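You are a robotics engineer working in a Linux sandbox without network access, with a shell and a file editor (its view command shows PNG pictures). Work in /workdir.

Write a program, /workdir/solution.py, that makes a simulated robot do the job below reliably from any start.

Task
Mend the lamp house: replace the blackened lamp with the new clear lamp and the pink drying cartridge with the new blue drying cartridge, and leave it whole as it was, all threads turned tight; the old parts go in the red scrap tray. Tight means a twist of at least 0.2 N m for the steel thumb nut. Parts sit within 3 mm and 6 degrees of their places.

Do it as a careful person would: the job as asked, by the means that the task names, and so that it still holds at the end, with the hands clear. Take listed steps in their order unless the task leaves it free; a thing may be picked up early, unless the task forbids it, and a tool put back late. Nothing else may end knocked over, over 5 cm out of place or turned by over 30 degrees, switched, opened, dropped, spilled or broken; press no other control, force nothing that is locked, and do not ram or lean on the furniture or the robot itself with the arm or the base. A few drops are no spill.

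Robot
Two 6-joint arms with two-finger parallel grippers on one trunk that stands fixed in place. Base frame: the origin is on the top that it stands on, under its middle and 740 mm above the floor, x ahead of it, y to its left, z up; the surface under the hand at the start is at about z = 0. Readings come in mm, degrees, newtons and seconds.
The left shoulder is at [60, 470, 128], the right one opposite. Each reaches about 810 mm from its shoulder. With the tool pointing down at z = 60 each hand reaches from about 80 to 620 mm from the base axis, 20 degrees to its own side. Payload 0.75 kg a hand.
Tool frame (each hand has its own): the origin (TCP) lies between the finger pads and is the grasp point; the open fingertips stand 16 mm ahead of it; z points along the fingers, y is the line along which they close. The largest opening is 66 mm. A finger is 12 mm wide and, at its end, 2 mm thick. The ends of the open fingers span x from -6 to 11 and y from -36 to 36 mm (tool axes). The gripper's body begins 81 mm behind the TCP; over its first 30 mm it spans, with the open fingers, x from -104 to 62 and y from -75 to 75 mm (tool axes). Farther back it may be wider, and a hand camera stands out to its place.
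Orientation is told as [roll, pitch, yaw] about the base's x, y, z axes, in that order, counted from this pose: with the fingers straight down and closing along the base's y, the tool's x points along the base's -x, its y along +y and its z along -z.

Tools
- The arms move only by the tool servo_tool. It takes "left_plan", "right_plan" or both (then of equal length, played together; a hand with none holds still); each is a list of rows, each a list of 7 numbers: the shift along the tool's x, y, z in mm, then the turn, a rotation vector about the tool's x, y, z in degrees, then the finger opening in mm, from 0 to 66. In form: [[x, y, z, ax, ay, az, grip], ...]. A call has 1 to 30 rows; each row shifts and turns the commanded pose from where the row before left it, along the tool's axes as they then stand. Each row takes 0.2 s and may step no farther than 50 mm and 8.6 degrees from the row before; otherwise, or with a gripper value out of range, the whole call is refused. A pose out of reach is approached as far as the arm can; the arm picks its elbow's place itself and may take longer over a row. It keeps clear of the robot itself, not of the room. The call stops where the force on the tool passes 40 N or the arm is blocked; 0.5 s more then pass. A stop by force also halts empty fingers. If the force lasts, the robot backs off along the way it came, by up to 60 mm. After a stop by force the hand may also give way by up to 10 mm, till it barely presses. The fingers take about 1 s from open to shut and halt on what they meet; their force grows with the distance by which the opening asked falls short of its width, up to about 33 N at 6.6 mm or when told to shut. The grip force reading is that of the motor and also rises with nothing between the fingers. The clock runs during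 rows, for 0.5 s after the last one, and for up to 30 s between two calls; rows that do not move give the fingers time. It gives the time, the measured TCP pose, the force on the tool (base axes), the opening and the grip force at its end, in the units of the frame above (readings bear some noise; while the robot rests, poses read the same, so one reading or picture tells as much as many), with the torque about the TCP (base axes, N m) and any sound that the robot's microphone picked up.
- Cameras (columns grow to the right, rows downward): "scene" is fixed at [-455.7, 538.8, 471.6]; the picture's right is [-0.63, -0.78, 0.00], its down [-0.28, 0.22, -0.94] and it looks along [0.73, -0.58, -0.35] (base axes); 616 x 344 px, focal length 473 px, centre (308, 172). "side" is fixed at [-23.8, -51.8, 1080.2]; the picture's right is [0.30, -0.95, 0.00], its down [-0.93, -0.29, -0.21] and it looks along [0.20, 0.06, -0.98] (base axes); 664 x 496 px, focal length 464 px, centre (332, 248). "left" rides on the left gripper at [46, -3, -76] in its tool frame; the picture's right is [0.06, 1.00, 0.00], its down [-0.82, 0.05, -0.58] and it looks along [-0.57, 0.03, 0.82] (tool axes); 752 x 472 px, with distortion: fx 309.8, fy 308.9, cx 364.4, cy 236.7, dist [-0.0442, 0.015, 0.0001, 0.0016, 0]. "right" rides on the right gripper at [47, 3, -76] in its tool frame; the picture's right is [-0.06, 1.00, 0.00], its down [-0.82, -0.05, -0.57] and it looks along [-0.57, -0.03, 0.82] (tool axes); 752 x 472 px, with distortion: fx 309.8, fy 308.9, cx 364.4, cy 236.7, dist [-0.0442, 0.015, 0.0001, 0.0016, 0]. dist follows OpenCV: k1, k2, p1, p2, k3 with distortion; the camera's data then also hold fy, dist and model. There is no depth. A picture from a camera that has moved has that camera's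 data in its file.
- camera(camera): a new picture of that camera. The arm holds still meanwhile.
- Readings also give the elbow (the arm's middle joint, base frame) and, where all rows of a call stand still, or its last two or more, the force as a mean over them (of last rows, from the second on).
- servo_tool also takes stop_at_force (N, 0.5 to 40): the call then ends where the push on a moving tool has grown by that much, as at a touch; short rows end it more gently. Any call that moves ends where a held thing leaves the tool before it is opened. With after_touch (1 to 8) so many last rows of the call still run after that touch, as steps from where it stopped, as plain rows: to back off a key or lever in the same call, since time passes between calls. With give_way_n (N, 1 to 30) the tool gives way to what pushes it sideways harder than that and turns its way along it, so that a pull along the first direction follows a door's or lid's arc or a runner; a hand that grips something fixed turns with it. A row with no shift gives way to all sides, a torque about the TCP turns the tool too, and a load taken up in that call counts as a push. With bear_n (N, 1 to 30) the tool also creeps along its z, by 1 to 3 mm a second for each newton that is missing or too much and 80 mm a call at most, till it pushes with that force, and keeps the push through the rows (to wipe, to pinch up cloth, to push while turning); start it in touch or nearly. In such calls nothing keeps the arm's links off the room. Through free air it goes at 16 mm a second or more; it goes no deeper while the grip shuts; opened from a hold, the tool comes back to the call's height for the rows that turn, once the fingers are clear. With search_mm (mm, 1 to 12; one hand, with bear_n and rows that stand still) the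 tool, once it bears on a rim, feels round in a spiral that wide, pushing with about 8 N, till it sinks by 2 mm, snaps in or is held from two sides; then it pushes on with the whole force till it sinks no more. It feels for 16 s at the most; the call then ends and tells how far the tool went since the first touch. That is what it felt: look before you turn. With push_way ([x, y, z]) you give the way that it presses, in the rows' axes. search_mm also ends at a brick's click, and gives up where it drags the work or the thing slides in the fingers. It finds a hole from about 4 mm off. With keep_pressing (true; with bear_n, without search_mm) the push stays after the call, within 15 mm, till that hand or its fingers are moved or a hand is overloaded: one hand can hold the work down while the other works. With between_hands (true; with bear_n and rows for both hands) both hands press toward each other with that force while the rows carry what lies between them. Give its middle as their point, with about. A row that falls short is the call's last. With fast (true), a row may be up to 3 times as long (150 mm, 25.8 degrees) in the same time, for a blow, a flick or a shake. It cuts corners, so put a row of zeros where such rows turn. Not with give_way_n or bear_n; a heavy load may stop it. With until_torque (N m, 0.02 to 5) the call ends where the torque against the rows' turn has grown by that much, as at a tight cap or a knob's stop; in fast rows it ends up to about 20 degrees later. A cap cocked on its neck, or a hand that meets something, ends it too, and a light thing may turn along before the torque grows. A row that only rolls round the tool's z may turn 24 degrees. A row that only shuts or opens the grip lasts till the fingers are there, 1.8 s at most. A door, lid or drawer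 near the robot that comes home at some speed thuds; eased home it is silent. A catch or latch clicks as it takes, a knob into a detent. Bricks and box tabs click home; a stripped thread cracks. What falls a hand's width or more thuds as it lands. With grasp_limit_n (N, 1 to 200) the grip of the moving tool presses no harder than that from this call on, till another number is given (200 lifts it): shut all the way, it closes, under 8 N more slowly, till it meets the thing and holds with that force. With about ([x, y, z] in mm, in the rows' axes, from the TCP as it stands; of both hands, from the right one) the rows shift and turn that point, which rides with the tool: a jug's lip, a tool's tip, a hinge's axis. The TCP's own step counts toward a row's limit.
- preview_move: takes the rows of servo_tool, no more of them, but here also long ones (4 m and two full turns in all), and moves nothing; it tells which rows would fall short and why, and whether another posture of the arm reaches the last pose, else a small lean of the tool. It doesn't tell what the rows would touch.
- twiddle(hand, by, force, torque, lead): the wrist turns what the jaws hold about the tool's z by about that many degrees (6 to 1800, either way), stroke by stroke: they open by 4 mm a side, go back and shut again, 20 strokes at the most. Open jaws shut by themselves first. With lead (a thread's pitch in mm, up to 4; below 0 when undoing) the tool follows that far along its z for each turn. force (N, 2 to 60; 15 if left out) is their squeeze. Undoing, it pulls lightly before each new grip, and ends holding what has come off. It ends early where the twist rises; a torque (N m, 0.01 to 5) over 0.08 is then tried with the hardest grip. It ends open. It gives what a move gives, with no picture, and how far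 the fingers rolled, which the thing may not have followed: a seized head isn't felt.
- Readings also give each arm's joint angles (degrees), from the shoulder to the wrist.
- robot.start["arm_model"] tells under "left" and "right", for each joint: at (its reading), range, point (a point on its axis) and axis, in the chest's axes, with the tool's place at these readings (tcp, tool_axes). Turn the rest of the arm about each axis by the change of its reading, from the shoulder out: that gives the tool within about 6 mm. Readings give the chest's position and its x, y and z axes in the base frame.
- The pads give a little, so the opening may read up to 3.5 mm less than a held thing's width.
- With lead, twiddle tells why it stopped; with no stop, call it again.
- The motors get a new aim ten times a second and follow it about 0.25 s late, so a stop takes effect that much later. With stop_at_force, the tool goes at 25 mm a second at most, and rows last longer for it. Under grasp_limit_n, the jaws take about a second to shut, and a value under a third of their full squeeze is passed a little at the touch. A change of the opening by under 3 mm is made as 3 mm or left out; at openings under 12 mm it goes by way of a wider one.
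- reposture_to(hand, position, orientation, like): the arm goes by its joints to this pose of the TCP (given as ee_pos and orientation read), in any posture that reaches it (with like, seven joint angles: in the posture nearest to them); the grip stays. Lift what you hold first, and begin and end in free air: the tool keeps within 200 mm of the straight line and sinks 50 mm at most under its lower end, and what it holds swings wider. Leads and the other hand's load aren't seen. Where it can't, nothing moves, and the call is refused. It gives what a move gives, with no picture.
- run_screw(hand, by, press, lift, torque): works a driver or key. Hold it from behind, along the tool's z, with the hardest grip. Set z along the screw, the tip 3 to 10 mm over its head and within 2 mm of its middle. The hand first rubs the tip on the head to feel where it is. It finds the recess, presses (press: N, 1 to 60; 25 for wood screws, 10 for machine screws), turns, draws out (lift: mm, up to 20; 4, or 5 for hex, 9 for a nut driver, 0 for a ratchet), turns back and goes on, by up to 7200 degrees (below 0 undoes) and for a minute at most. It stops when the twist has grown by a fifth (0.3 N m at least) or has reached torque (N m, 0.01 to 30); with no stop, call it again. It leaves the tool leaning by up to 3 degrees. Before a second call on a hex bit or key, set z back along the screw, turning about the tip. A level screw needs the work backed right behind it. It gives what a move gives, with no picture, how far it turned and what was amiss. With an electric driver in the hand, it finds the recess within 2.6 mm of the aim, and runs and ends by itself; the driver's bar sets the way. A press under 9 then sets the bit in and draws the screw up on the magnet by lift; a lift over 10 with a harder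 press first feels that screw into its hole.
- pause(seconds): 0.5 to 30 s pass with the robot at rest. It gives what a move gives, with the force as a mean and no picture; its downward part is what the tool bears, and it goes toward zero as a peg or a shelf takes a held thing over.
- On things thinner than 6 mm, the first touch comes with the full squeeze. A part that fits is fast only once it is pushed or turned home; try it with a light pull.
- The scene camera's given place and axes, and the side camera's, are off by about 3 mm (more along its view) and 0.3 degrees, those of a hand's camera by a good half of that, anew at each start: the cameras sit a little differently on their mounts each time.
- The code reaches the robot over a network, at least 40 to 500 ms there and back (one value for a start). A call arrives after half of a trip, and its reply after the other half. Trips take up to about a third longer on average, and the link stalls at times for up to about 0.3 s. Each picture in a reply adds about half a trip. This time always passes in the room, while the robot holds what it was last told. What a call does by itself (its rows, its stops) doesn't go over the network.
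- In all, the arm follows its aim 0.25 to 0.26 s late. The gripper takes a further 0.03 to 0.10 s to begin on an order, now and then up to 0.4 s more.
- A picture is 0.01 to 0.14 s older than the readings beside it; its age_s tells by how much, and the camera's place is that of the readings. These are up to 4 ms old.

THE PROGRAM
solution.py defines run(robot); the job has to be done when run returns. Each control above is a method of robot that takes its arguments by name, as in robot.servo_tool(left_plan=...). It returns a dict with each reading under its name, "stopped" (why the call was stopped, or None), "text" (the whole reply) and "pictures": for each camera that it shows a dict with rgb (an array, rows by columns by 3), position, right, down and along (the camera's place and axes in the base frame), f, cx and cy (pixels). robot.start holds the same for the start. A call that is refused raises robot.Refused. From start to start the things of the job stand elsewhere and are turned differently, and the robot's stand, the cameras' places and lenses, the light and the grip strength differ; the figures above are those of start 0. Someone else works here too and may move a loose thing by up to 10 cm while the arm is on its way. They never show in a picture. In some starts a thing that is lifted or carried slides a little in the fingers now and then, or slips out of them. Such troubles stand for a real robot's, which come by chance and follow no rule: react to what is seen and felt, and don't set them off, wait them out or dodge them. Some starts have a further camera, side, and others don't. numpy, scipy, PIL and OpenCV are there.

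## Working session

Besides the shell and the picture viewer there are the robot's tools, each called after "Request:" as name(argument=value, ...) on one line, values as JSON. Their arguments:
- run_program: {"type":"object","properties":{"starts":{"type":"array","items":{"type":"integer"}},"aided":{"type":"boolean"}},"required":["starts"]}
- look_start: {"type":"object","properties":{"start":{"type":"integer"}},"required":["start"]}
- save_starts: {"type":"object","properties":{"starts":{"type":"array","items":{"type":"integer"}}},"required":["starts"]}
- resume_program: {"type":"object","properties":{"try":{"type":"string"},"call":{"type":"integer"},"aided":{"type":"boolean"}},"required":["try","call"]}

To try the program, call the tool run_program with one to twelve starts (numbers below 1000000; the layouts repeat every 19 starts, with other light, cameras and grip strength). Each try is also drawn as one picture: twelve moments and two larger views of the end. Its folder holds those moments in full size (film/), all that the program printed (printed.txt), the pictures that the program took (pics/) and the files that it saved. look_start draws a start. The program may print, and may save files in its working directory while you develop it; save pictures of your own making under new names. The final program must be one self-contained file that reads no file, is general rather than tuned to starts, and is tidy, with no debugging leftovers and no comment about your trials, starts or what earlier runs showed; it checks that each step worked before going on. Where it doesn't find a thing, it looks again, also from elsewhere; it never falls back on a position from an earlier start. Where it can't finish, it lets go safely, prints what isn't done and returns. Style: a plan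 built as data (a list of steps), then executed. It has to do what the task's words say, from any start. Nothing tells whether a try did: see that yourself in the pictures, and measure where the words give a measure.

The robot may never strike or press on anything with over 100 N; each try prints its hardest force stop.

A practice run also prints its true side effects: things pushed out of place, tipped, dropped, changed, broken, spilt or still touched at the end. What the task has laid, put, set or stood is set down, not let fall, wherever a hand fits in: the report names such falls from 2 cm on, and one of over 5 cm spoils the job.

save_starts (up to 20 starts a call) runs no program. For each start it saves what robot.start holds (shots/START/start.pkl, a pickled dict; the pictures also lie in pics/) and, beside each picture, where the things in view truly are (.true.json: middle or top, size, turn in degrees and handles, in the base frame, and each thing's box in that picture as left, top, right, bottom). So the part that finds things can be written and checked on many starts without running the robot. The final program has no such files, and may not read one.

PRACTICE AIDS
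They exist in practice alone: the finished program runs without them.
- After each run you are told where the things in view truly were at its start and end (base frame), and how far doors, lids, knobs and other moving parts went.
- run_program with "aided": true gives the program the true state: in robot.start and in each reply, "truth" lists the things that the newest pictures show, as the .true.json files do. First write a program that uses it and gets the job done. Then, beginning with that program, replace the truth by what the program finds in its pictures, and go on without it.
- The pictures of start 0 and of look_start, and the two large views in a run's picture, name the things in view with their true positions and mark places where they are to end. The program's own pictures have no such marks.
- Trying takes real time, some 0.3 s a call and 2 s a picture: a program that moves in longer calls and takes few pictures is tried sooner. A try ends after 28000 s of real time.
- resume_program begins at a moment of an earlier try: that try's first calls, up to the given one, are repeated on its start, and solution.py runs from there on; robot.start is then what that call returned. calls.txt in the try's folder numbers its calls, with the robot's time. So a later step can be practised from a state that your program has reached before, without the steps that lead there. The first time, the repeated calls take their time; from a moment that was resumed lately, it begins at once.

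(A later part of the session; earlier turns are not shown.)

```bash
cd /workdir && cat src/c_kin.py src/d_things.py
```

```text
# ------------------------------------------------------------------ the arms

PAD = 3.0


def signed_angle(a, b, axis):
    def dot(u, v):
        return (u * v).sum(-1)
    return np.degrees(np.arctan2(dot(np.cross(a, b), axis), dot(a, b) - dot(a, axis) * dot(b, axis)))


class Kinematics:
    """Waist, shoulder, elbow and ball wrist, with sizes and ranges from the arm's model."""

    JOINTS = [0, 1, 3, 4, 5, 6]

    def __init__(self, model, chest):
        points = carry(chest, np.array(model["point"], float)[self.JOINTS])
        axes = np.array(model["axis"], float)[self.JOINTS] @ chest[:3, :3].T
        tool = chest @ pose(model["tcp"], squared(np.array(model["tool_axes"], float).T))
        self.shoulder, elbow, wrist = points[[1, 2, 4]]
        self.upper, self.fore = np.linalg.norm(elbow - self.shoulder), np.linalg.norm(wrist - elbow)
        self.hand = np.linalg.norm(tool[:3, 3] - wrist)
        pitch, fore = np.cross(Z, wrist - self.shoulder), wrist - elbow
        ways = [Z, pitch, pitch, fore, np.cross(fore, tool[:3, 2]), tool[:3, 2]]
        signs = np.sign((axes * ways).sum(1))[:, None]
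        travel = (np.array(model["range"], float) - np.array(model["at"], float)[:, None])[self.JOINTS]
        self.range = np.sort(self.solve(tool[None])[0].T + signs * travel, axis=1)

    def solve(self, T):
        """Joint angles, elbows and wrists for a stack of poses."""
        wrist = T[:, :3, 3] - self.hand * T[:, :3, 2]
        way = wrist - self.shoulder
        span = np.linalg.norm(way, axis=1)
        ahead = unit(way * [1, 1, 0])
        pitch = np.cross(Z, ahead)
        lift = np.arccos(np.clip((self.upper ** 2 + span ** 2 - self.fore ** 2) / (2 * self.upper * span), -1, 1))
        lean = (np.arccos(way[:, 2] / span) - lift)[:, None]
        upper = np.sin(lean) * ahead + np.cos(lean) * Z
        elbow = self.shoulder + self.upper * upper
        fore, tool_z = unit(wrist - elbow), T[:, :3, 2]
        hinge = unit(np.cross(fore, tool_z))
        angles = np.stack([np.degrees(np.arctan2(ahead[:, 1], ahead[:, 0])), np.degrees(lean[:, 0]),
                           signed_angle(upper, fore, pitch), signed_angle(pitch, hinge, fore),
                           signed_angle(fore, tool_z, hinge), signed_angle(hinge, T[:, :3, 1], tool_z)], 1)
        return angles, elbow, wrist

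    def angles(self, T):
        return self.solve(T[None])[0][0]

    def forward(self, q):
        R = turn(Z * q[0]) @ turn(Y * q[1])
        p = self.shoulder + self.upper * R[:, 2]
        R = R @ turn(Y * q[2])
        p = p + self.fore * R[:, 2]
        R = R @ turn(Z * q[3]) @ turn(Y * q[4]) @ turn(Z * q[5])
        return pose(p + self.hand * R[:, 2], R)

    def leg(self, qa, qb, pace=35.0):
        """Poses on the straight way between two postures, a row apart; the last joint never passes its ends."""
        a, b = (self.forward(np.r_[q[:5], 0]) for q in (qa, qb))
        distance, angle = gap(a, b)
        n = int(np.ceil(max(distance / pace, (angle + abs(qb[5] - qa[5])) / min(pace, 8.0), 1e-6)))
        return [between(a, b, t) @ pose(R=turn(Z * (qa[5] + t * (qb[5] - qa[5])))) for t in (np.arange(n) + 1) / n]

    def bent(self, q, errors):
        """The true joint angles: the readings, plus their offsets, plus the sag under gravity."""
        fore = np.sin(np.radians(q[1] + q[2]))
        lever = np.sin(np.radians(q[1])) + fore
        return q + errors[:6] + np.array([0, errors[6] * lever, errors[7] * fore, 0, 0, 0])


def finger_shape(width):
    """The outlines of both fingers in the tool's frame."""
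    shape = Shape(1.0)
    for side in (-1, 1):
        def at(x, out, z):
            return x, side * (width / 2 + out), z
        shape.line(at(7.3, 0, 16.1), at(-0.5, 0, 16.1), (0, -side, 1), "dark")
        shape.line(at(-2.2, 0.15, 14.1), at(-15.9, 3.9, -23.9), (-1, -side, 0), "dark")
        shape.line(at(8.7, 3.1, 14.1), at(13.3, 13.0, -8.9), (1, 0, 1), "dark")
    return shape


def finger_hulls(width):
    """Convex bodies that cover each finger, in the tool's frame."""
    blade = [(8.3, 0, 16.1), (-1.5, 0, 16.1), (8.3, 2.3, 16.1), (19.5, 5, -40), (19.5, 26, -40),
             (-27, 7, -55), (-27, 30, -55)]
    root = [(21, 5, -32), (21, 40, -32), (21, 5, -62), (21, 40, -62), (-10, 7, -60), (-10, 40, -60)]
    return [(np.array(hull, float) + (0, width / 2, 0)) * (1, side, 1) for hull in (blade, root) for side in (-1, 1)]


def hand_spheres(width):
    """Centres and radii, with a margin, of spheres that cover the fingers and the hand."""
    rows = []
    for z in (15, 10, 4, -4, -14, -26, -40, -58, -74):
        back = min(16 - z, 56)
        inner, outer = 1 + 0.09 * back, 1.5 + (0.42 * back if z > -30 else 38)
        rows += [(x, side * (width / 2 + y), z, 1 + 0.06 * back) for side in (-1, 1) for y in (inner, outer)
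                 for x in (-1 - 0.36 * back, 3, 7.5 + 0.2 * back)]
    rows += [(x, y, -93, 19) for x in (-23, 0, 23) for y in np.linspace(-63, 63, 7)]
    rows += [(54, 0, -86, 19), (-84, 0, -122, 32), (-52, 0, -122, 32), (-95, 12, -111, 17), (-95, -12, -111, 17)]
    return np.array(rows + [(0, 0, z, 47) for z in (-130, -165, -200)], float)


class Hitch(Exception):
    """Something went otherwise than planned, and the step has to look again."""


class Arm:
    """One arm. Its poses are true ones: the readings corrected by the calibration."""

    FRICTION = np.array([0.2, 0.42, 0.28, 0.03, 0.05, 0.25])
    STIFFNESS = np.array([85, 190, 230, 43, 80, 20])

    def __init__(self, robot, side):
        start = robot.start
        self.robot, self.side = robot, side
        chest = pose(start["chest position"], np.array(start["chest axes"], float).T)
        self.kin = Kinematics(start["arm_model"][side], chest)
        self.errors, self.clicks = np.zeros(8), 0
        self.take(start)
        self.aim, self.grip = self.read, self.width
        self.told_mount = self.mount = inv(self.read) @ View(start["pictures"][side]).T
        self.home = pose(self.kin.shoulder + (210, 0, 180), DOWN)

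    def take(self, reply):
        R = Rotation.from_euler("xyz", reply[self.side + "_orientation"], degrees=True).as_matrix()
        self.read = pose(reply[self.side + "_ee_pos"], R @ DOWN)
        self.width = reply[self.side + "_gripper_width"]
        self.force = np.array(reply[self.side + "_force"], float)
        self.stopped, self.text = reply.get("stopped"), reply.get("text", "")
        self.clicks += any("heard" in line and ("click" in line or "snap" in line) for line in self.text.splitlines())

    @property
    def q(self):
        return self.kin.angles(self.read)

    @property
    def posture(self):
        return self.kin.bent(self.q, self.errors)

    @property
    def T(self):
        return self.kin.forward(self.posture)

    def readings_for(self, posture):
        return 2 * posture - self.kin.bent(posture, self.errors)

    def reach(self, poses):
        """Postures, elbows, wrists, and the degrees left to the nearest limit (below 0: out of reach)."""
        q, elbow, wrist = self.kin.solve(np.reshape(poses, (-1, 4, 4)))
        told = q - self.errors[:6]
        limits = np.minimum(told - self.kin.range[:, 0], self.kin.range[:, 1] - told).min(1) - 4
        stretch = np.minimum(q[:, 2], told[:, 2]) - 13
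        return q, elbow, wrist, np.minimum.reduce([limits, stretch, told[:, 4] - 14, 110 - np.abs(told[:, 3])])

    def spun(self, T, spin):
        """The pose T, rolled till the last joint stands at the given angle."""
        return T @ pose(R=turn(Z * (spin + self.errors[5] - self.kin.angles(T)[5])))

    def bodies(self):
        _, elbow, wrist, _ = self.reach(self.T)
        links = ((self.kin.shoulder, elbow[0], 45), (elbow[0], wrist[0], 42), (wrist[0], self.T[:3, 3], 55))
        return [(Shape().rod(0, 0, 0, np.linalg.norm(b - a), radius), pose(a, swing(Z, b - a))) for a, b, radius in links]

    def play(self, aims, **options):
        """Run through commanded poses, one row each."""
        for first in range(0, len(aims), 30):
            chain = [self.aim] + aims[first:first + 30]
            steps = [inv(a) @ b for a, b in zip(chain, chain[1:])]
            rows = [[float(v) for v in (*step[:3, 3], *turn_of(step[:3, :3]), self.grip)] for step in steps]
            try:
                self.take(self.robot.servo_tool(**{self.side + "_plan": rows}, **options))
            except self.robot.Refused as refusal:
                raise Hitch(f"a move was refused: {refusal}") from refusal
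            self.aim = chain[-1]
            if self.stopped or "bear_n" in options:
                self.aim = self.read
            if self.stopped:
                break

    def drive(self, goals, lean, pace, free=True, **options):
        """Go through joint readings, the last one overshot by lean to overcome the joints' friction."""
        aims = [self.aim]
        for q in goals[:-1] + [goals[-1] + lean]:
            aims += self.kin.leg(self.kin.angles(aims[-1]), q, pace)
        self.play(aims[1:] + aims[-1:] * 2, **options)
        if free:
            short = gap(self.read, self.kin.forward(goals[-1]))[0]
            log("short", short, self.force) if short > 7 else 0
            if short > 14 and np.linalg.norm(self.force) > 20:
                self.stopped = self.stopped or "it is blocked"
            if self.stopped:
                raise Hitch(f"the {self.side} arm was stopped: {self.stopped}")
            aim = self.kin.angles(self.aim)
            aim += 0.75 * (self.q + lean - aim) * (np.abs(lean) > 0.9 * self.FRICTION)
            self.aim = self.kin.forward(np.clip(aim, self.q - 1.5 * self.FRICTION, self.q + 1.5 * self.FRICTION))

    def follow(self, postures, pace=30.0, **options):
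        goals = [self.readings_for(q) for q in postures]
        way = goals[-1] - (goals[-2] if len(goals) > 1 else self.q)
        self.drive(goals, np.clip(way / 0.3, -1, 1) * self.FRICTION, pace, **options)

    def go(self, goal, pace=20.0, **options):
        """Move straight to a true pose."""
        q, _, _, room = self.reach(goal)
        if room[0] < -4:
            raise Hitch(f"a pose is out of the {self.side} arm's reach")
        self.follow(q, pace, **options)

    def settle(self, goal, within=0.7, point=(0, 0, 0), height=1.5, pace=20.0, tries=8):
        """Bring a point of the tool to where it would be in the goal pose, in spite of the joints' friction."""
        self.go(goal, pace)
        target = self.readings_for(self.kin.angles(goal))
        for tried in range(tries):
            miss = carry(goal, point) - carry(self.T, point)
            slack = 1.0 if tried < tries / 2 else 1.4
            if np.hypot(*miss[:2]) < within * slack and abs(miss[2]) < height * slack and gap(goal, self.T)[1] < 1.2:
                return
            way = target - self.q
            move = np.abs(way) > 0.07 * np.array([1, 1, 1, 1.8, 1.8, 3])
            self.drive([np.where(move, target, self.kin.angles(self.aim))], np.sign(way) * self.FRICTION * move, pace)

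    def jaws(self, width, force=200):
        self.grip = float(width)
        self.play([self.aim] * 4, grasp_limit_n=force)

    def roll(self, angle, rise=0.0, rest=1, pace=22, lean=0 * Z, **options):
        """Turn what lies between the middles of the pads about the tool's z, leaning aside on the way,
        and tell how far the wrist went."""
        before, n = self.q[5], max(int(np.ceil(abs(angle) / pace)), 1)
        aims = [shifted(self.aim, Z * rise * t + lean) @ pose(PAD * X, turn(Z * angle * t)) @ pose(-PAD * X)
                for t in np.arange(not lean.any(), n + 1) / n]
        self.play(aims + [shifted(aims[-1], -lean)] * rest, **options)
        return self.q[5] - before

    def push(self, goal, force, point=(0, 0, 0), pace=4.0):
        """Go to a pose against a force at a point of the tool. Each soft joint gets its share, so the push is straight."""
        q = self.readings_for(self.kin.angles(goal))
        moves = np.array([carry(self.kin.forward(q + e), point) - carry(self.kin.forward(q - e), point) for e in np.eye(6)])
        bend = np.degrees(moves @ force / 2000 / np.radians(1) / self.STIFFNESS)
        self.drive([q], bend + np.clip((bend + q - self.q) / 0.3, -1, 1) * self.FRICTION, pace, False)

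    def relax(self):
        """Take the strain off a hand that bears on something: a stop at a touch makes its pose the commanded one."""
        self.play([shifted(self.aim, -Z * step) for step in (2, 4, 6, 8)], stop_at_force=1)

    def bear(self, way, force, rows=8, **options):
        """Push along a direction of the base frame, creeping on for as long as the work yields."""
        self.play([self.aim] * rows, bear_n=force, push_way=[float(v) for v in self.read[:3, :3].T @ self.told(way)], **options)

    def told(self, way):
        """A true direction as the readings have it."""
        return unit(self.kin.forward(self.readings_for(self.kin.angles(shifted(self.T, way))))[:3, 3]
                    - self.kin.forward(self.readings_for(self.posture))[:3, 3])

    def look(self):
        """A picture from the hand, placed by the calibration, with the fingers masked."""
        view = View(self.robot.camera(camera=self.side)["pictures"][self.side])
        view.T = self.T @ self.mount
        for hull in finger_hulls(self.width):
            view.hide(carry(self.T, hull), 3)
        return view

    def find_fingers(self):
        """Learn how the camera sits on its mount from where it sees the fingers."""
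        view = View(self.robot.camera(camera=self.side)["pictures"][self.side])
        view.T = self.told_mount
        fit = seek_shape(view, finger_shape(self.width), np.eye(4), (2, 2, 2, 0.05, 0.05, 0.05), 18)
        if fit.share > 0.8:
            self.mount = inv(fit.T) @ self.told_mount
        return fit.share > 0.8


# ------------------------------------------------------------------ the things

HALF_TURN = flat(0, 0, 180)


class Thing:
    """Something that stands free, has fallen on another thing (perched), or is carried by the lamp house or a hand (host)."""

    GROUND, SPINS = "table", (0,)
    usual, sure, stands = 0, 0.5, True

    def __init__(self, name, shape, spots, low, high, rests=(np.eye(4),), cell=10, yaws=range(0, 180, 10)):
        self.name, self.shape, self.spots, self.rests, self.cell, self.yaws = name, shape, spots, rests, cell, yaws
        self.low, self.high = np.array(low, float), np.array(high, float)
        self.corners = np.array(list(product(*zip(low, high))), float)
        self.hull = np.array(list(product(*(np.linspace(a, b, 2 + int((b - a) / 28)) for a, b in zip(low, high)))))
        self.patches = [spots.resting(rest).surround(self.GROUND, carry(rest, self.corners), 1.2 * cell + 2) for rest in rests]
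        self.host, self.local, self.floor, self.grasp = None, None, 0.0, None
        self.last, self.doubted, self.perched = pose(200 * X), False, False

    @property
    def T(self):
        return self.local if self.host is None else self.host.T @ self.local

    @property
    def known(self):
        return self.local is not None and (not isinstance(self.host, Thing) or self.host.known)

    @property
    def middle(self):
        return carry(self.T, (self.low + self.high) / 2)

    @property
    def place(self):
        return self.T if self.known else self.last

    def put(self, local, host=None, perched=False):
        self.host, self.local, self.perched = host, local, perched

    def lose(self):
        self.last = self.T
        self.put(None)

    def face_like(self, T):
        """Of the two poses in which a thing looks the same, take the one that is nearer to T."""
        if self.yaws[-1] < 180 and self.T[:3, 0] @ T[:3, 0] < 0:
            self.local = self.local @ HALF_TURN

    def resting(self):
        """The number of the way in which it rests, and its place (x, y, yaw) on the table."""
        way = int(np.argmax([rest[2, :3] @ self.T[2, :3] for rest in self.rests]))
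        level = self.T @ inv(self.rests[way])
        return way, np.r_[level[:2, 3], heading(level[:3, 0])]


class Grasp:
    """The tool's pose in a part's frame, the part's width there, and how far the jaws open for it."""

    AWKWARD = 3

    def __init__(self, T, width, play, cost=0.0):
        self.T, self.width, self.opening, self.cost = T, width, width + play, cost


class Part(Thing):
    """A round part with its origin at its lower end, gripped from above, aslant or by its ends."""

    GROUND = "ground"
    SPINS = range(0, 360, 15)

    def __init__(self, name, shape, patches, length, width, widest, middle, sure=0.58):
        radius, self.stands = (width + widest) / 4, length < width
        lying = pose(Z * radius, turn(Y * 90) @ turn(Z * 180)) @ pose((0, 0, -length / 2))
        rests = (np.eye(4), lying, pose(Z * length, DOWN))
        super().__init__(name, shape, patches, (-widest / 2, -widest / 2, 0), (widest / 2, widest / 2, length),
                         rests, 5, range(0, 360, 20))
        self.usual, self.sure = int(not self.stands), sure
        self.grasps = [Grasp(pose((PAD, 0, length + 6), DOWN), width, 10)] if self.stands else []
        slants = {45: 0.5, 135: 0.5} if self.stands else {38: 0.2, 46: 0, 55: 0.3, 66: 0.6, 90: 0.6, 115: 3, 132: 3}
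        for slant, roll, lean, along in product(slants, (0, 180), (0, -20, 20), (0, -10, 9)):
            sin, cos = np.sin(np.radians(slant)), abs(np.cos(np.radians(slant)))
            beyond = min(10, (radius - 2.5 - 5.5 * cos - (width / 2 + 4) * np.sin(np.radians(abs(lean)))) / sin)
            beyond = (4 + (slant < 90)) * (not lean) if self.stands else beyond
            if beyond > 2 and (not along or (slant >= 66 and not self.stands)):
                held = pose(Z * (middle + along), turn(Z * lean) @ turn(Y * slant) @ DOWN @ turn(Z * roll))
                cost = slants[slant] + 0.7 * (roll == 0) + Grasp.AWKWARD * (bool(lean) + bool(along))
                self.grasps.append(Grasp(held @ pose((-3, 0, beyond - 16)), width, 9, cost))
        for roll, lean in product((90, -90), (0, -25, 25)):
            held = pose(Z * length / 2, turn(Z * lean) @ turn(Y * 90) @ DOWN @ turn(Z * roll))
            self.grasps.append(Grasp(held @ pose((-3, 0, min(radius - 4, 8) - 16)), length, 9, 4 + abs(lean) / 25))

    def resting(self):
        way = int(np.argmin([abs(rest[2, 2] - self.T[2, 2]) for rest in self.rests]))
        return way, np.r_[self.middle[:2], heading(self.T[:3, 2] if way == 1 else self.T[:3, 0] * self.rests[way][0, 0])]


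class Hood(Thing):
    """It is carried by the faces of its handle; when it has toppled, it is stood up by the handle's ends."""

    grasps = [Grasp(flat(0, 0, yaw) @ pose((2, 0, 88), DOWN), 10, 16) for yaw in (0, 180)]
    grasps += [Grasp(pose(Z * 81, turn(X * slant) @ DOWN @ turn(Z * roll)) @ pose((-PAD, 0, -9)), 34, 14, 1 + abs(abs(slant) - 45) / 25)
               for slant, roll in product((-73, -60, -45, -25, 25, 45, 60, 73), (-90, 90))]

    @staticmethod
    def tipped(sideways, endways=0):
        """Its pose on the table when it is tipped by these angles."""
        R = turn(Y * endways) @ turn(X * sideways)
        corners = np.array(list(product((-65, 65), (-29, 29), (-33, 33)))) @ R.T
        return pose(-Z * corners[:, 2].min(), R) @ pose(-33 * Z)


class House(Thing):
    grasps = [Grasp(flat(0, 0, yaw) @ pose(Z * 103, turn(Y * lean) @ DOWN) @ pose((-PAD, 0, -16)), 10, 16, abs(lean) / 20)
              for yaw, lean in product((0, 180), (0, -15, 15, -30, 30))]


STUDS = (-48.0, 48.0)
HOOD_SEAT, LAMP_SEAT, CARTRIDGE_SEAT = pose((0, 0, 30)), pose((-18, 0, 30.5)), pose((20.8, 0, 29.8))
NUT_SEATS = [pose((x, 0, 96)) for x in STUDS]
TRAY_FLOOR, TIGHT = 4.0, 0.21
SPUN = {spin: flat(0, 0, spin) for spin in Part.SPINS}
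LEAFLET_REST = pose((0, -97, 1), turn(X * -28.4))


@lru_cache(maxsize=None)
def bare_house():
    """How the lamp house looks without its hood."""
    patches = Patches().face("grey", (-78, -39, 0, 39, 78), (-43, -25, 25, 43), [30], Z)
    return Thing("lamp house", Shape(), patches, (-85, -50, 0), (85, 50, 30)).patches


def make_house():
    shape = Shape().box((-85, -50, 0), (85, 50, 30), "cool", 5).box((45, -60, 5), (70, -50, 25))
    shape.box((-70, 50, 5), (-45, 60, 25))
    x = LAMP_SEAT[0, 3]
    shape.rod(x, 0, 30, 41.5, 14.5).ring(x, 0, 41.5, 14.5, "light").ring(x, 0, 41.5, 8.3, "dark")
    x = CARTRIDGE_SEAT[0, 3]
    shape.rod(x, 0, 30, 43.5, 14, "dark").rim(x, 0, 43.5, 14, 1, "dark").rim(x, 0, 30, 14, -1, "dark")
    for x in STUDS:
        shape = shape + Shape(1.5).rod(x, 0, 30, 93, 4.8, "any").rod(x, 0, 93, 104, 3, "any").ring(x, 0, 105, 2.3, "any")
    patches = Patches().face("green", (-12, -4, 4, 12), [0], [117], Z)
    patches.face("dark top", (-26, 0, 26), (-21, 21), [96], Z).face("dark top", (-60, 60), (-24, 24), [96], Z)
    for way in (-1, 1):
        patches.face("green", (-10, 0, 10), [5 * way], [108], Y * way)
        patches.face("dark side", (-58, -40, 40, 58), [29 * way], (38, 62, 88), Y * way)
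        patches.face("dark side", [65 * way], (-20, 0, 20), (38, 62, 88), X * way)
        patches.face("grey", (-78, -40, 0, 40, 78), [42 * way], [30], Z + Y * 3 * way)
        patches.face("grey", [77 * way], (-25, 0, 25), [30], Z + X * 3 * way)
    return House("lamp house", shape, patches, (-85, -50, 0), (85, 50, 96), cell=8)


def make_hood():
    shape = Shape().box((-65, -29, 0), (65, 29, 66), "dark").box((-17, -5, 64), (17, 5, 90), "green", 2)
    patches = Patches().face("green", (-12, -4, 4, 12), [0], [87], Z)
    patches.face("dark", (-60, -26, 0, 26, 60), (-23, 23), [66], Z)
    for way in (-1, 1):
        shape.ring(48 * way, 0, 66, 3.5, "any")
        patches.face("dark", (-58, -40, 40, 58), [29 * way], (8, 32, 58), Y * way)
        patches.face("dark", [65 * way], (-20, 0, 20), (8, 32, 58), X * way)
        patches.face("green", (-10, 0, 10), [5 * way], [79], Y * way)
    return Hood("hood", shape, patches, (-65, -29, 0), (65, 29, 66), [Hood.tipped(angle) for angle in (0, 90, -90)], 8)


def make_nut(name):
    shape = Shape(1.5).rod(0, 0, 0, 4.5, 8).rod(0, 0, 4.5, 17, 12.65, "neutral").ring(0, 0, 4.5, 12.65, "neutral")
    shape.ring(0, 0, 17, 12.6, "steel").ring(0, 0, 17, 3.4, "dark")
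    shape.ring(0, 0, 0, 8, "any").ring(0, 0, 0, 3.4, "dark")
    patches = Patches().disc("pale", 8, 17).disc("pale", 8, 0, -1).barrel("grey", 12.7, (5, 12))
    return Part(name, shape, patches, 17, 25.4, 25.4, 10)


def make_lamp(name, clear):
    shape = Shape(1.5).rod(0, 0, 1, 11.2, 7.85, "brass").rim(0, 0, 0.2, 7.2, -1, "brass")
    shape.rod(0, 0, 11.2, 19.2, 14.8, "neutral").rim(0, 0, 11.2, 14.8, -1, "neutral").ring(0, 0, 19.2, 14.8, "any")
    tone = "neutral" if clear else "dark"
    shape.rod(0, 0, 19.2, 51, 14, tone, clear).rim(0, 0, 51, 14, 1, tone)
    shape.rod(0, 0, 51, 56, 9, None, clear).rim(0, 0, 56, 9, 1, tone)
    if clear:
        shape.rod(0, 0, 25, 45, 7.5, "any").ring(0, 0, 45, 7.5, "any")
    colour = "grey" if clear else "dark"
    patches = Patches().barrel("brass", 7.65, (2, 5, 8)).disc("brass", 4, 0, -1)
    patches.barrel(colour, 13.1, (24, 31, 38, 45, 51)).disc(colour, 6, 56)
    return Part(name, shape, patches, 56, 28, 30, 35)


def make_cartridge(name, tone):
    shape = Shape(1.5).rod(0, 0, 0, 6.3, 9.8, "light").rim(0, 0, 0.5, 9.3, -1, "light").rim(0, 0, 6.3, 9.8, -1, tone, True)
    shape.rod(0, 0, 6.3, 42, 8.8, tone).rod(0, 0, 42, 48, 10, tone).rim(0, 0, 48, 10, 1, tone)
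    patches = Patches().barrel(tone, 9, (11, 20, 29, 38, 45)).disc(tone, 6, 48)
    patches.barrel("grey", 9.8, (1, 3)).disc("grey", 5, 0, -1)
    return Part(name, shape, patches, 48, 19.6, 20, 29, 0.45)


def make_holder():
    shape = Shape().box((-100.5, -24, 0), (100.5, 24, 19))
    for way in (-1, 1):
        shape.line((-98, 24 * way, 19), (98, 24 * way, 19), Y * way, "light")
        shape.line((100.5 * way, -21, 19), (100.5 * way, 21, 19), X * way, "light")
    for x, radius in ((-77.7, 8.66), (-25.9, 10.65), (25.9, 8.66), (77.7, 10.65)):
        shape.ring(x, 0, 19, radius, "dark")
    patches = Patches().face("white", (-95, -52, 0, 52, 95), (-18, 0, 18), [19], Z)
    patches.face("dim", (-77.7, -25.9, 25.9, 77.7), (-2, 2), [19], Z)
    return Thing("holder", shape, patches, (-100.5, -24, 0), (100.5, 24, 19), cell=8)


def make_tray():
    shape = Shape().box((-84, -54, 0), (84, 54, 2)).box((-85, -55, 0), (85, 55, 30), "red", 1.5, solid=False)
    for way in (-1, 1):
        shape.box((-84, 53 * way - 1.5, 0), (84, 53 * way + 1.5, 29))
        shape.box((83 * way - 1.5, -54, 0), (83 * way + 1.5, 54, 29))
    patches = Patches().face("red", (-77, -40, 0, 40, 77), (-47, 0, 47), [28], Z)
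    return Thing("tray", shape, patches, (-85, -55, 0), (85, 55, 30))


def make_leaflet():
    """The leaning board, in a frame with z up its face."""
    shape = Shape(6).box((-212, 0, 0), (212, 5, 302)).box((-170, 0, 0), (170, 90, 210)).box((-170, 0, 0), (170, 170, 110))
    for way in (-1, 1):
        shape.line((210 * way, 0, 0), (210 * way, 0, 300), X * way, "any")
        shape.line((-210, 0, 150 + 150 * way), (210, 0, 150 + 150 * way), Z * way, "cool" if way < 0 else "any")
    patches = Patches().face("dark", (-45, -20, 0), [0], [88], -Y).face("dark", (85, 125, 165), [0], (55, 85), -Y)
    patches.face("dark", [160], [0], [215], -Y)
    patches.face("pale", (-190, -130, -70, 35, 120, 190), [0], [8], -Y).face("pale", (-170, -80, 20), [0], [240], -Y)
    patches.face("pale", (-198, 200), [0], (60, 110, 160, 230), -Y).face("pale", (-80, 30), [0], [130], -Y)
    return Thing("leaflet", shape, patches, (-210, 0, 0), (210, 0, 30), (LEAFLET_REST,), 18, range(0, 360, 8))


def robot_bodies():
    """The mast between the arms and the feet of the arms."""
    feet = Shape().rod(0, 0, 0, 45, 50).box((-34, -32, 0), (36, 32, 88))
    for y in (-470, 470):
        feet.rod(60, y, 0, 20, 108).rod(60, y, 0, 150, 70).box((-155, y - 50, 0), (0, y + 50, 60))
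    return [(feet, np.eye(4)), (Shape().rod(0, 0, 0, 900, 26), pose((3, 0, 71), turn(Y * -18)))]
```

```bash
cd /workdir && cat src/e_room.py
```

```text
# ------------------------------------------------------------------ the room: where things are, and the ways between them

class Site:
    """A pose for a part on the table, in the tray or on the lamp house (its host), with the lift that clears it."""

    def __init__(self, local, support=None, lift=45.0, cost=0.0, floor=0.0):
        self.local, self.support, self.lift, self.cost, self.floor = local, support, lift, cost, floor
        self.T, self.host = support.T @ local if support else local, None if floor else support


class Hop:
    """One carry of a part: the arm, the grasp, and the tool's poses at the start and at the site."""

    def __init__(self, arm, grasp, start, site, end):
        self.arm, self.grasp, self.start, self.site, self.end = arm, grasp, start, site, end


class Room:
    BACK_OFF = 65.0

    def __init__(self, arms):
        self.arms, self.fixed, self.taken, self.troubles, self.slack = arms, robot_bodies(), [], [], 0.0
        self.leaflet, self.tray, self.house, self.holder = make_leaflet(), make_tray(), make_house(), make_holder()
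        self.hood, self.nuts = make_hood(), [make_nut("thumb nut") for _ in STUDS]
        self.old_lamp, self.new_lamp = make_lamp("blackened lamp", False), make_lamp("clear lamp", True)
        self.old_cartridge = make_cartridge("pink cartridge", "pink")
        self.new_cartridge = make_cartridge("blue cartridge", "blue")
        self.things = [self.leaflet, self.tray, self.house, self.holder, self.new_cartridge, self.new_lamp,
                       self.hood, *self.nuts, self.old_lamp, self.old_cartridge]
        for thing, seat in zip(self.things[6:], (HOOD_SEAT, *NUT_SEATS, LAMP_SEAT, CARTRIDGE_SEAT)):
            thing.put(seat, self.house)

    def carried_by(self, host):
        return [thing for thing in self.things if thing.host is host]

    def whole(self, thing):
        """The shape of a thing together with what sits on it."""
        return sum((part.shape.moved(part.local[:3, 3]) for part in self.carried_by(thing)), thing.shape)

    def bodies(self, without=(), held=False):
        return self.fixed + [(thing.shape, thing.T) for thing in self.things if thing.known and thing not in without
                             and thing.host not in without and (held or not isinstance(thing.host, Arm))]

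    def distance(self, points, without=()):
        return np.min([shape.distance(carry(inv(T), points)) for shape, T in self.bodies(without)], 0)

    # ---- seeing

    def prepare(self, views, thing):
        """Tell the views what may stand in front of a thing."""
        for view in views:
            links = [body for arm in self.arms if np.linalg.norm(arm.T[:3, 3] - view.eye) > 150 for body in arm.bodies()]
            view.blockers = self.bodies([thing], True) + links

    def patches(self, thing):
        return bare_house() if thing is self.house and self.hood.host is not thing else thing.patches

    def search(self, thing, views, near=None, within=np.inf, way=None, but=()):
        """Look for a thing by its colours: anywhere on the table or near a place, resting in any way or a given one."""
        def allowed(xy):
            ok = (np.abs(xy - (150, 0)) < (620, 560)).all(1)
            if thing is not self.leaflet:
                ok &= self.distance(np.c_[xy, np.full(len(xy), 12.0)], [thing]) > thing.high[1] * 0.8 - 6
            for wrong in but:
                ok &= np.linalg.norm(xy - wrong, axis=1) > 22
            return ok if near is None else ok & (np.linalg.norm(xy - near[:2], axis=1) < within)

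        self.prepare(views, thing)
        found = {i: patches.search(views, thing.cell, thing.yaws, allowed)
                 for i, patches in enumerate(self.patches(thing)) if way in (None, i)}
        way = max(found, key=lambda i: found[i][1] + 0.2 * (i == thing.usual))
        place, evidence = found[way]
        log("search", thing.name, way, place, evidence)
        if evidence < 0.42:
            return False
        in_tray = thing is not self.tray and self.in_tray(place)
        thing.floor = TRAY_FLOOR * in_tray
        thing.put(flat(*place, thing.floor) @ thing.rests[way])
        if not isinstance(thing, Part):
            sigma = (8, 6, 3, 0.05, 2, 3) if thing is self.leaflet else (8, 8, 0.1, 0.05, 0.05, 4)
            fit = fit_shape(views, self.whole(thing), thing.T, sigma)
            thing.put(fit.T if fit.share > 0.45 else thing.T)
        return True

    def perches(self, thing, view):
        """The likeliest poses, by its colours, of a thing that has fallen on the lamp house or the holder."""
        levels = [(self.house, 30), (self.house, 96 if self.hood.host is self.house else 43), (self.holder, 19)]
        rests, found = thing.rests, []
        if thing is self.hood:
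            levels[-1] = self.house, 0
            rests = [Hood.tipped(*angles) for angles in product(range(-120, 121, 30), (-25, 0, 25))]
        self.prepare([view], thing)
        for (support, height), rest in product(levels, rests):
            if support.known and view.shows(view.project(support.middle)):
                rest, back = shifted(rest, Z * height), inv(support.T)
                place, evidence = thing.spots.resting(rest).search([view], thing.cell, thing.yaws, lambda xy: (
                    np.abs(xy @ back[:2, :2].T + back[:2, 3]) < support.high[:2] + thing.high[0]).all(1))
                if evidence > 0.35:
                    found.append((evidence, flat(*place) @ rest))
        return [T for _, T in sorted(found, key=lambda entry: -entry[0])[:12]]

    def in_tray(self, place):
        return self.tray.known and bool((np.abs(carry(inv(self.tray.T), np.r_[place[:2], 0])[:2]) < (82, 52)).all())

    def evidence(self, thing, views):
        """How strongly each of the views bears out that a thing is still in its place."""
        self.prepare(views, thing)
        way, place = thing.resting()
        places = place + np.array([(x, y, 0) for x, y in product((-4, 0, 4), repeat=2)])
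        return np.array([self.patches(thing)[way].evidence(view, places, True).max() for view in views])

    def refit(self, thing, view, reach=14, doubt=(5, 5, 2, 0.7, 0.7, 4), share=0.45, count=14):
        """Measure a free thing's pose by its edges in a hand's picture; tells the share of them that it found."""
        self.prepare([view], thing)
        way, place = thing.resting()
        fits = []
        for other in (0, 2) if thing in self.nuts and way != 1 else (way,):
            rest, doubts = thing.rests[other], np.reshape(doubt, (2, 3))
            guess = flat(*place, thing.floor) @ rest
            if thing.perched:
                guess, doubts = thing.T @ inv(thing.rests[way]) @ rest, np.outer((1, 2), np.ones(3)) * doubts.max(1)[:, None]
            fit = seek_shape(view, self.whole(thing), guess, np.abs(doubts @ rest[:3, :3]).ravel(), reach, level=True)
            log("refit", thing.name, fit, guess)
            fits.append((fit.share + 0.04 * (other != thing.usual) + 0.03 * (other == way), fit))
        fit = max(fits, key=lambda entry: entry[0])[1]
        if fit.share < share or fit.count < count:
            return 0.0
        thing.local = fit.T
        return fit.share

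    def refind(self, thing, view, near, within, fallen=False):
        """Find a thing afresh in a hand's picture: of the likely places and ways of resting, the one its edges bear out."""
        def rate(reach, doubt):
            share = self.refit(thing, view, reach, (doubt, doubt, 2, 0.7, 0.7, 9), thing.sure, 35)
            apart = thing is self.hood or self.distance(thing.middle[None], [thing])[0] > 4
            found.append((share * apart - 0.05 * thing.perched, thing.local, thing.floor, thing.perched))

        def sure(margin):
            return max(entry[0] for entry in found) > thing.sure + margin

        found, tried, before = [(0.0, thing.local, thing.floor, thing.perched)], [], thing.place
        if thing.known and not thing.perched:
            rate(100, 35)
        while len(tried) < 8 and not sure(0.08):
            spots = []
            for way in range(len(thing.rests)):
                if self.search(thing, [view], near, within, way, tried):
                    spots.append(thing.middle[:2])
                    rate(24, 7)
            if not spots:
                break
            tried += spots
        if fallen and not sure(0.2):
            for T in self.perches(thing, view):
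                thing.put(T, perched=True)
                thing.floor = 0.0
                rate(24, 7)
        share, thing.local, thing.floor, thing.perched = max(found, key=lambda entry: entry[0])
        if share:
            thing.face_like(before)
        return share

    def refit_round(self, thing, view):
        """Measure the neighbours of a thing too, so that the gaps between them are right."""
        for other in self.things[1:]:
            if other is not thing and other.host is None and other.known:
                if other.shape.distance(carry(inv(other.T), carry(thing.T, thing.hull))).min() < 60:
                    self.refit(other, view, 20, share=0.62, count=50)

    # ---- moving clear of things

    def spaces(self, arm, poses, width, load=None, without=()):
        """For each pose of the tool: the posture, the degrees to the joints' limits, and the free space
        round the fingers with their load and round the rest of the arm."""
        q, elbow, wrist, room = arm.reach(poses)
        spheres = hand_spheres(width)
        fingers = spheres[:, 3] < 10
        if load is not None:
            spheres = np.vstack([spheres, np.c_[carry(load.local, load.hull), np.zeros(len(load.hull))]])
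            fingers = np.r_[fingers, np.ones(len(spheres) - len(fingers), bool)]
        ok = room > -4
        T, t = np.reshape(poses, (-1, 4, 4))[ok], np.linspace(0.15, 1, 6)[:, None]
        points = np.concatenate([spheres[:, :3] @ T[:, :3, :3].transpose(0, 2, 1) + T[:, None, :3, 3],
                                 wrist[ok, None] + t * (elbow - wrist)[ok, None]], 1)
        radii, fingers = np.r_[spheres[:, 3], np.full(6, 55.0)], np.r_[fingers, np.zeros(6, bool)]
        low = points[..., 2] - radii
        space = np.minimum(self.distance(points, without) - radii, np.where(fingers & (low > -0.5), low + 10, low))
        free = np.full((len(q), 2), -99.0)
        free[ok] = np.c_[space[:, fingers].min(1), space[:, ~fingers].min(1)]
        return q, room, free

    def clearance(self, *arguments, **options):
        q, room, free = self.spaces(*arguments, **options)
        return q, room, free.min(1)

    def route(self, arm, goal):
        """Postures that lead the arm and its load to a pose, clear of all that is known."""
        load = next(iter(self.carried_by(arm)), None)
        width = max(arm.width, arm.grip)

        def steps(a, b):
            far, angle = gap(arm.kin.forward(np.r_[a[:5], 0]), arm.kin.forward(np.r_[b[:5], 0]))
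            n = int(max(1.15 * far / 28, (1.1 * angle + abs(a[5] - b[5])) / 7.5, np.abs(a - b)[:5].max() / 7)) + 1
            return list(np.linspace(a, b, n + 1)[1:])

        def free(postures):
            _, room, space = self.spaces(arm, [arm.kin.forward(q) for q in postures], width, load)
            return np.where(room[:, None] > -3, space, -99)

        def clear(a, b):
            path = steps(a, b)
            tool = np.array([arm.kin.forward(q)[:3, 3] for q in path])[:, None]
            need = np.minimum(*(np.minimum(space - 1 + margin / 96 * np.linalg.norm(tool - T[:3, 3], axis=2), margin)
                                for space, T in zip(ends, (arm.T, goal))))
            return (free(path) > need).all()

        def straightened(corners):
            if len(corners) < 2:
                return []
            onward = next(i for i in range(len(corners) - 1, 0, -1) if i == 1 or clear(corners[0], corners[i]))
            return steps(corners[0], corners[onward]) + straightened(corners[onward:])

        start, end, tucked = arm.posture, arm.kin.angles(goal), arm.kin.angles(arm.home)
        ends, random = np.maximum(free([start, end]), -5), np.random.default_rng(len(self.troubles))
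        trees = [[start]], [[end]]
        for tried in range(1200):
            margin = np.array([(24, 24), (24, 8), (14, 4), (4, 4)][tried // 300])
            own, other = trees[tried % 2], trees[1 - tried % 2]
            branch = own[int(len(own) * random.uniform() ** 2) * (tried > 40)]
            if tried % 300:
                aim = np.r_[branch[-1][0], tucked[1:5], branch[-1][5]] if tried > 40 and tried % 4 < 2 else other[0][0]
                q = branch[-1] + random.uniform(0, 0.6) * (aim - branch[-1]) * random.integers(0, 2, 6).clip(tried % 3 > 0)
                via = arm.kin.angles(shifted(arm.kin.forward(q), random.normal((0, 0, 90), 45, 3) * min(0.25 + tried / 80, random.uniform(0.2, 1.6))))
                if (free([via]) < 0.6 * margin).any() or not clear(branch[-1], via):
                    continue
                own.append(branch := branch + [via])
            for partner in other[:1] + sorted(other[1:], key=lambda chain: np.abs(chain[-1] - branch[-1]).sum())[:2]:
                if clear(branch[-1], partner[-1]):
                    corners = branch + partner[::-1]
                    log("route", arm.side, tried, ends.ravel()) if tried > 100 else 0
                    return straightened(corners[::-1] if tried % 2 else corners)
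        raise Hitch(f"no free way for the {arm.side} arm")

    def vantages(self, arm, target, distance):
        """Free poses from which the hand's camera has a place in view, and their postures."""
        outward = heading(target - arm.kin.shoulder)
        tilts = [np.zeros(3)] + [turn(Z * (outward + way)) @ Y * -tilt for way, tilt in
                                 ((0, 25), (0, 45), (60, 35), (-60, 35), (100, 30), (-100, 30), (180, 15))]
        poses = np.array([pose(target, turn(tilt) @ turn(Z * (outward + yaw)) @ DOWN) @ pose((8, 0, -distance))
                          for tilt in tilts for yaw in range(-135, 136, 45)])
        q, room, free = self.clearance(arm, poses, 66)
        good = (room > 6) & (free > 28)
        return poses[good], q[good]

    # ---- where parts can be set down, and how they get there

    def is_taken(self, spot):
        """Whether something unseen was felt to be in the way there."""
        return any(np.hypot(*(spot - other)[:2]) < 45 for other in self.taken)

    def table_sites(self, part, costs, count, lying=False):
        """The best free sites on the table, which surely extends between the things that stand on it."""
        feet = [(x, y) for x in (-55, 170) for y in (-470, 470)]
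        outline = np.vstack([feet] + [carry(thing.T, thing.corners)[:, :2] for thing in self.things
                                      if thing.known and thing.host is None])
        sides = ConvexHull(outline).equations
        spots = np.array([(x, y, 0.0) for x in range(-300, 640, 30) for y in range(-360, 361, 30)])
        spots = spots[[not self.in_tray(p) and not self.is_taken(p) for p in spots]]
        way = 1 if lying else part.usual
        rests = [flat(0, 0, yaw) @ part.rests[way] for yaw in range(0, 360, 30 if way or part is self.hood else 360)]
        points = spots[:, None, None] + np.array([carry(rest, part.hull) for rest in rests])
        inside = -(points[..., :2] @ sides[:, :2].T + sides[:, 2]).max((2, 3))
        space = self.distance(points, [part]).min(2)
        total = costs(spots)[:, None] + np.clip((55 - space) / 15, 0, 3) + np.clip((60 - inside) / 40, 0, 2)
        total[(space < 20) | (inside < 0)] = np.inf
        return [Site(shifted(rests[k], spots[i]), cost=total[i, k]) for i in np.argsort(total.min(1))[:count]
                for k in np.flatnonzero(np.isfinite(total[i]))]

    def tray_sites(self, part):
        sites = []
        for x, y, yaw in product(range(-54, 55, 18), (-20, 0, 20), range(0, 360, 30)):
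            site = Site(flat(x, y, yaw, TRAY_FLOOR) @ part.rests[1], self.tray, 50, max(36 - abs(x), 0) / 3, TRAY_FLOOR)
            axis = carry(site.T, np.outer(np.linspace(0.1, 0.9, 5), Z * part.high[2]))
            if self.distance(axis + Z * 4, [part]).min() > part.high[0] + 3 and not self.is_taken(axis[2]):
                sites.append(site)
        return sites

    def house_site(self, part, seat):
        return Site(seat, self.house, 36.0 if part in self.nuts else 88.0)

    def own_site(self, part):
        if part.host is self.house:
            return self.house_site(part, part.local)
        return Site(part.T, lift=90.0 if part.perched or (part is self.hood and part.T[2, 2] < 0.9) else 45.0)

    def access(self, arm, part, grasp, sites):
        """For each site, the cost of holding the part there in this grasp, and the tool's pose."""
        numbers, tools = zip(*[(i, site.T @ SPUN[spin] @ grasp.T) for i, site in enumerate(sites)
                               for spin in (part.SPINS if abs(site.T[2, 2]) > 0.7 else (0,))])
        numbers, tools = np.array(numbers), np.array(tools)
        lifts = np.array([site.lift for site in sites])[numbers, None] * Z
        shifts = [0 * lifts, lifts, -self.BACK_OFF * tools[:, :3, 2], 0.4 * lifts, -0.4 * self.BACK_OFF * tools[:, :3, 2]]
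        cost, posture = np.where(tools[:, 2, 2] < -0.25, grasp.cost, np.inf), np.zeros((len(tools), 6))
        for k, shift in enumerate(shifts):
            alive = np.flatnonzero(np.isfinite(cost))
            if len(alive):
                poses = tools[alive]
                poses[:, :3, 3] += shift[alive]
                q, room, free = self.clearance(arm, poses, grasp.opening, without=[part])
                posture[alive] = q if k == 0 else posture[alive]
                tight = np.clip(1 - room / 20, 0, 1) ** 2 + 2 * np.clip(1 - free / 14, 0, 1) ** 2 + np.clip(3 - free, 0, 6) / 2
                cost[alive] += np.where((room > -self.slack) & (free > -self.slack) & (np.abs(q - posture[alive]).max(1) < 60), tight, np.inf)
        lens, feet = (tools @ arm.mount)[:, :3, 3], np.array([site.T[:3, 3] for site in sites])[numbers] + 12 * Z
        alive = np.isfinite(cost)
        sight = lens[alive, None] + np.linspace(0.1, 0.65, 6)[:, None] * (feet - lens)[alive, None]
        cost[alive] += 3 * np.clip(1 - self.distance(sight, [part]).min(1) / 16, 0, 1)
        cost += np.abs(posture[:, 5]) / 400 + np.abs(posture[:, 3]) / 100
        best = [np.flatnonzero(numbers == i)[np.argmin(cost[numbers == i])] for i in range(len(sites))]
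        return cost[best], tools[best]

    def plan(self, part, goals, house_arm, held=None):
        """The first hop of the best way to a goal: at once, or through one or two regrasps on the table."""
        def costs(spots):
            return sum(np.linalg.norm(spots[:, :2] - p[:2], axis=1) for p in (part.middle, goals[0].T[:3, 3])) / 250

        @lru_cache(maxsize=None)
        def layer(name):
            if name == "start":
                return [self.own_site(part)]
            if name == "goal":
                return goals
            return self.table_sites(part, costs, 30 + int(25 * self.slack), name == "lying")

        @lru_cache(maxsize=None)
        def table(option, name):
            (arm, grasp), sites = option, layer(name)
            barred = not sites or (sites[0].host and (grasp.cost >= Grasp.AWKWARD or part.stands and (arm is not house_arm or grasp.T[2, 2] > -0.99)))
            if barred:
                return np.full(max(len(sites), 1), np.inf), None
            cost, tools = self.access(arm, part, grasp, sites)
            return cost + np.array([site.cost for site in sites]) / 2 + 2 * self.troubles.count((part, *option)), tools

        def after(names):
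            """For each site of the first layer, the cost of going on from there through the others."""
            if len(names) == 1:
                return 0.0
            onward = {option: (table(option, names[1])[0] + after(names[1:])).min() for option in options}
            return np.min([table(o, names[0])[0] + 5 + onward[o] for o in options if np.isfinite(onward[o])]
                          or [np.inf], 0)

        options = [(arm, grasp) for arm, grasp in product(self.arms, part.grasps) if grasp.cost < Grasp.AWKWARD]
        firsts = {held: 0.0} if held else {o: table(o, "start")[0][0] for o in product(self.arms, part.grasps)}
        firsts = {o: firsts[o] for rank, o in enumerate(sorted(firsts, key=firsts.get))
                  if np.isfinite(firsts[o]) and (o in options or rank < 6)}
        ways = [("goal",), ("table", "goal"), ("table", "table", "goal")]
        if part in self.nuts:
            ways[2:] = ("lying", "goal"), ("lying", "table", "goal")
        best, least = None, np.inf
        for names in ways:
            if least > 5 * len(names) + 3 and firsts:
                onward = after(names)
                for option, first in firsts.items():
                    cost, tools = table(option, names[0])
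                    i = int(np.argmin(cost + onward))
                    if first + (cost + onward)[i] < least:
                        least = first + (cost + onward)[i]
                        start = None if held else table(option, "start")[1][0]
                        best = Hop(*option, start, layer(names[0])[i], tools[i])
        log("plan", part.name, best, least)
        return best
```

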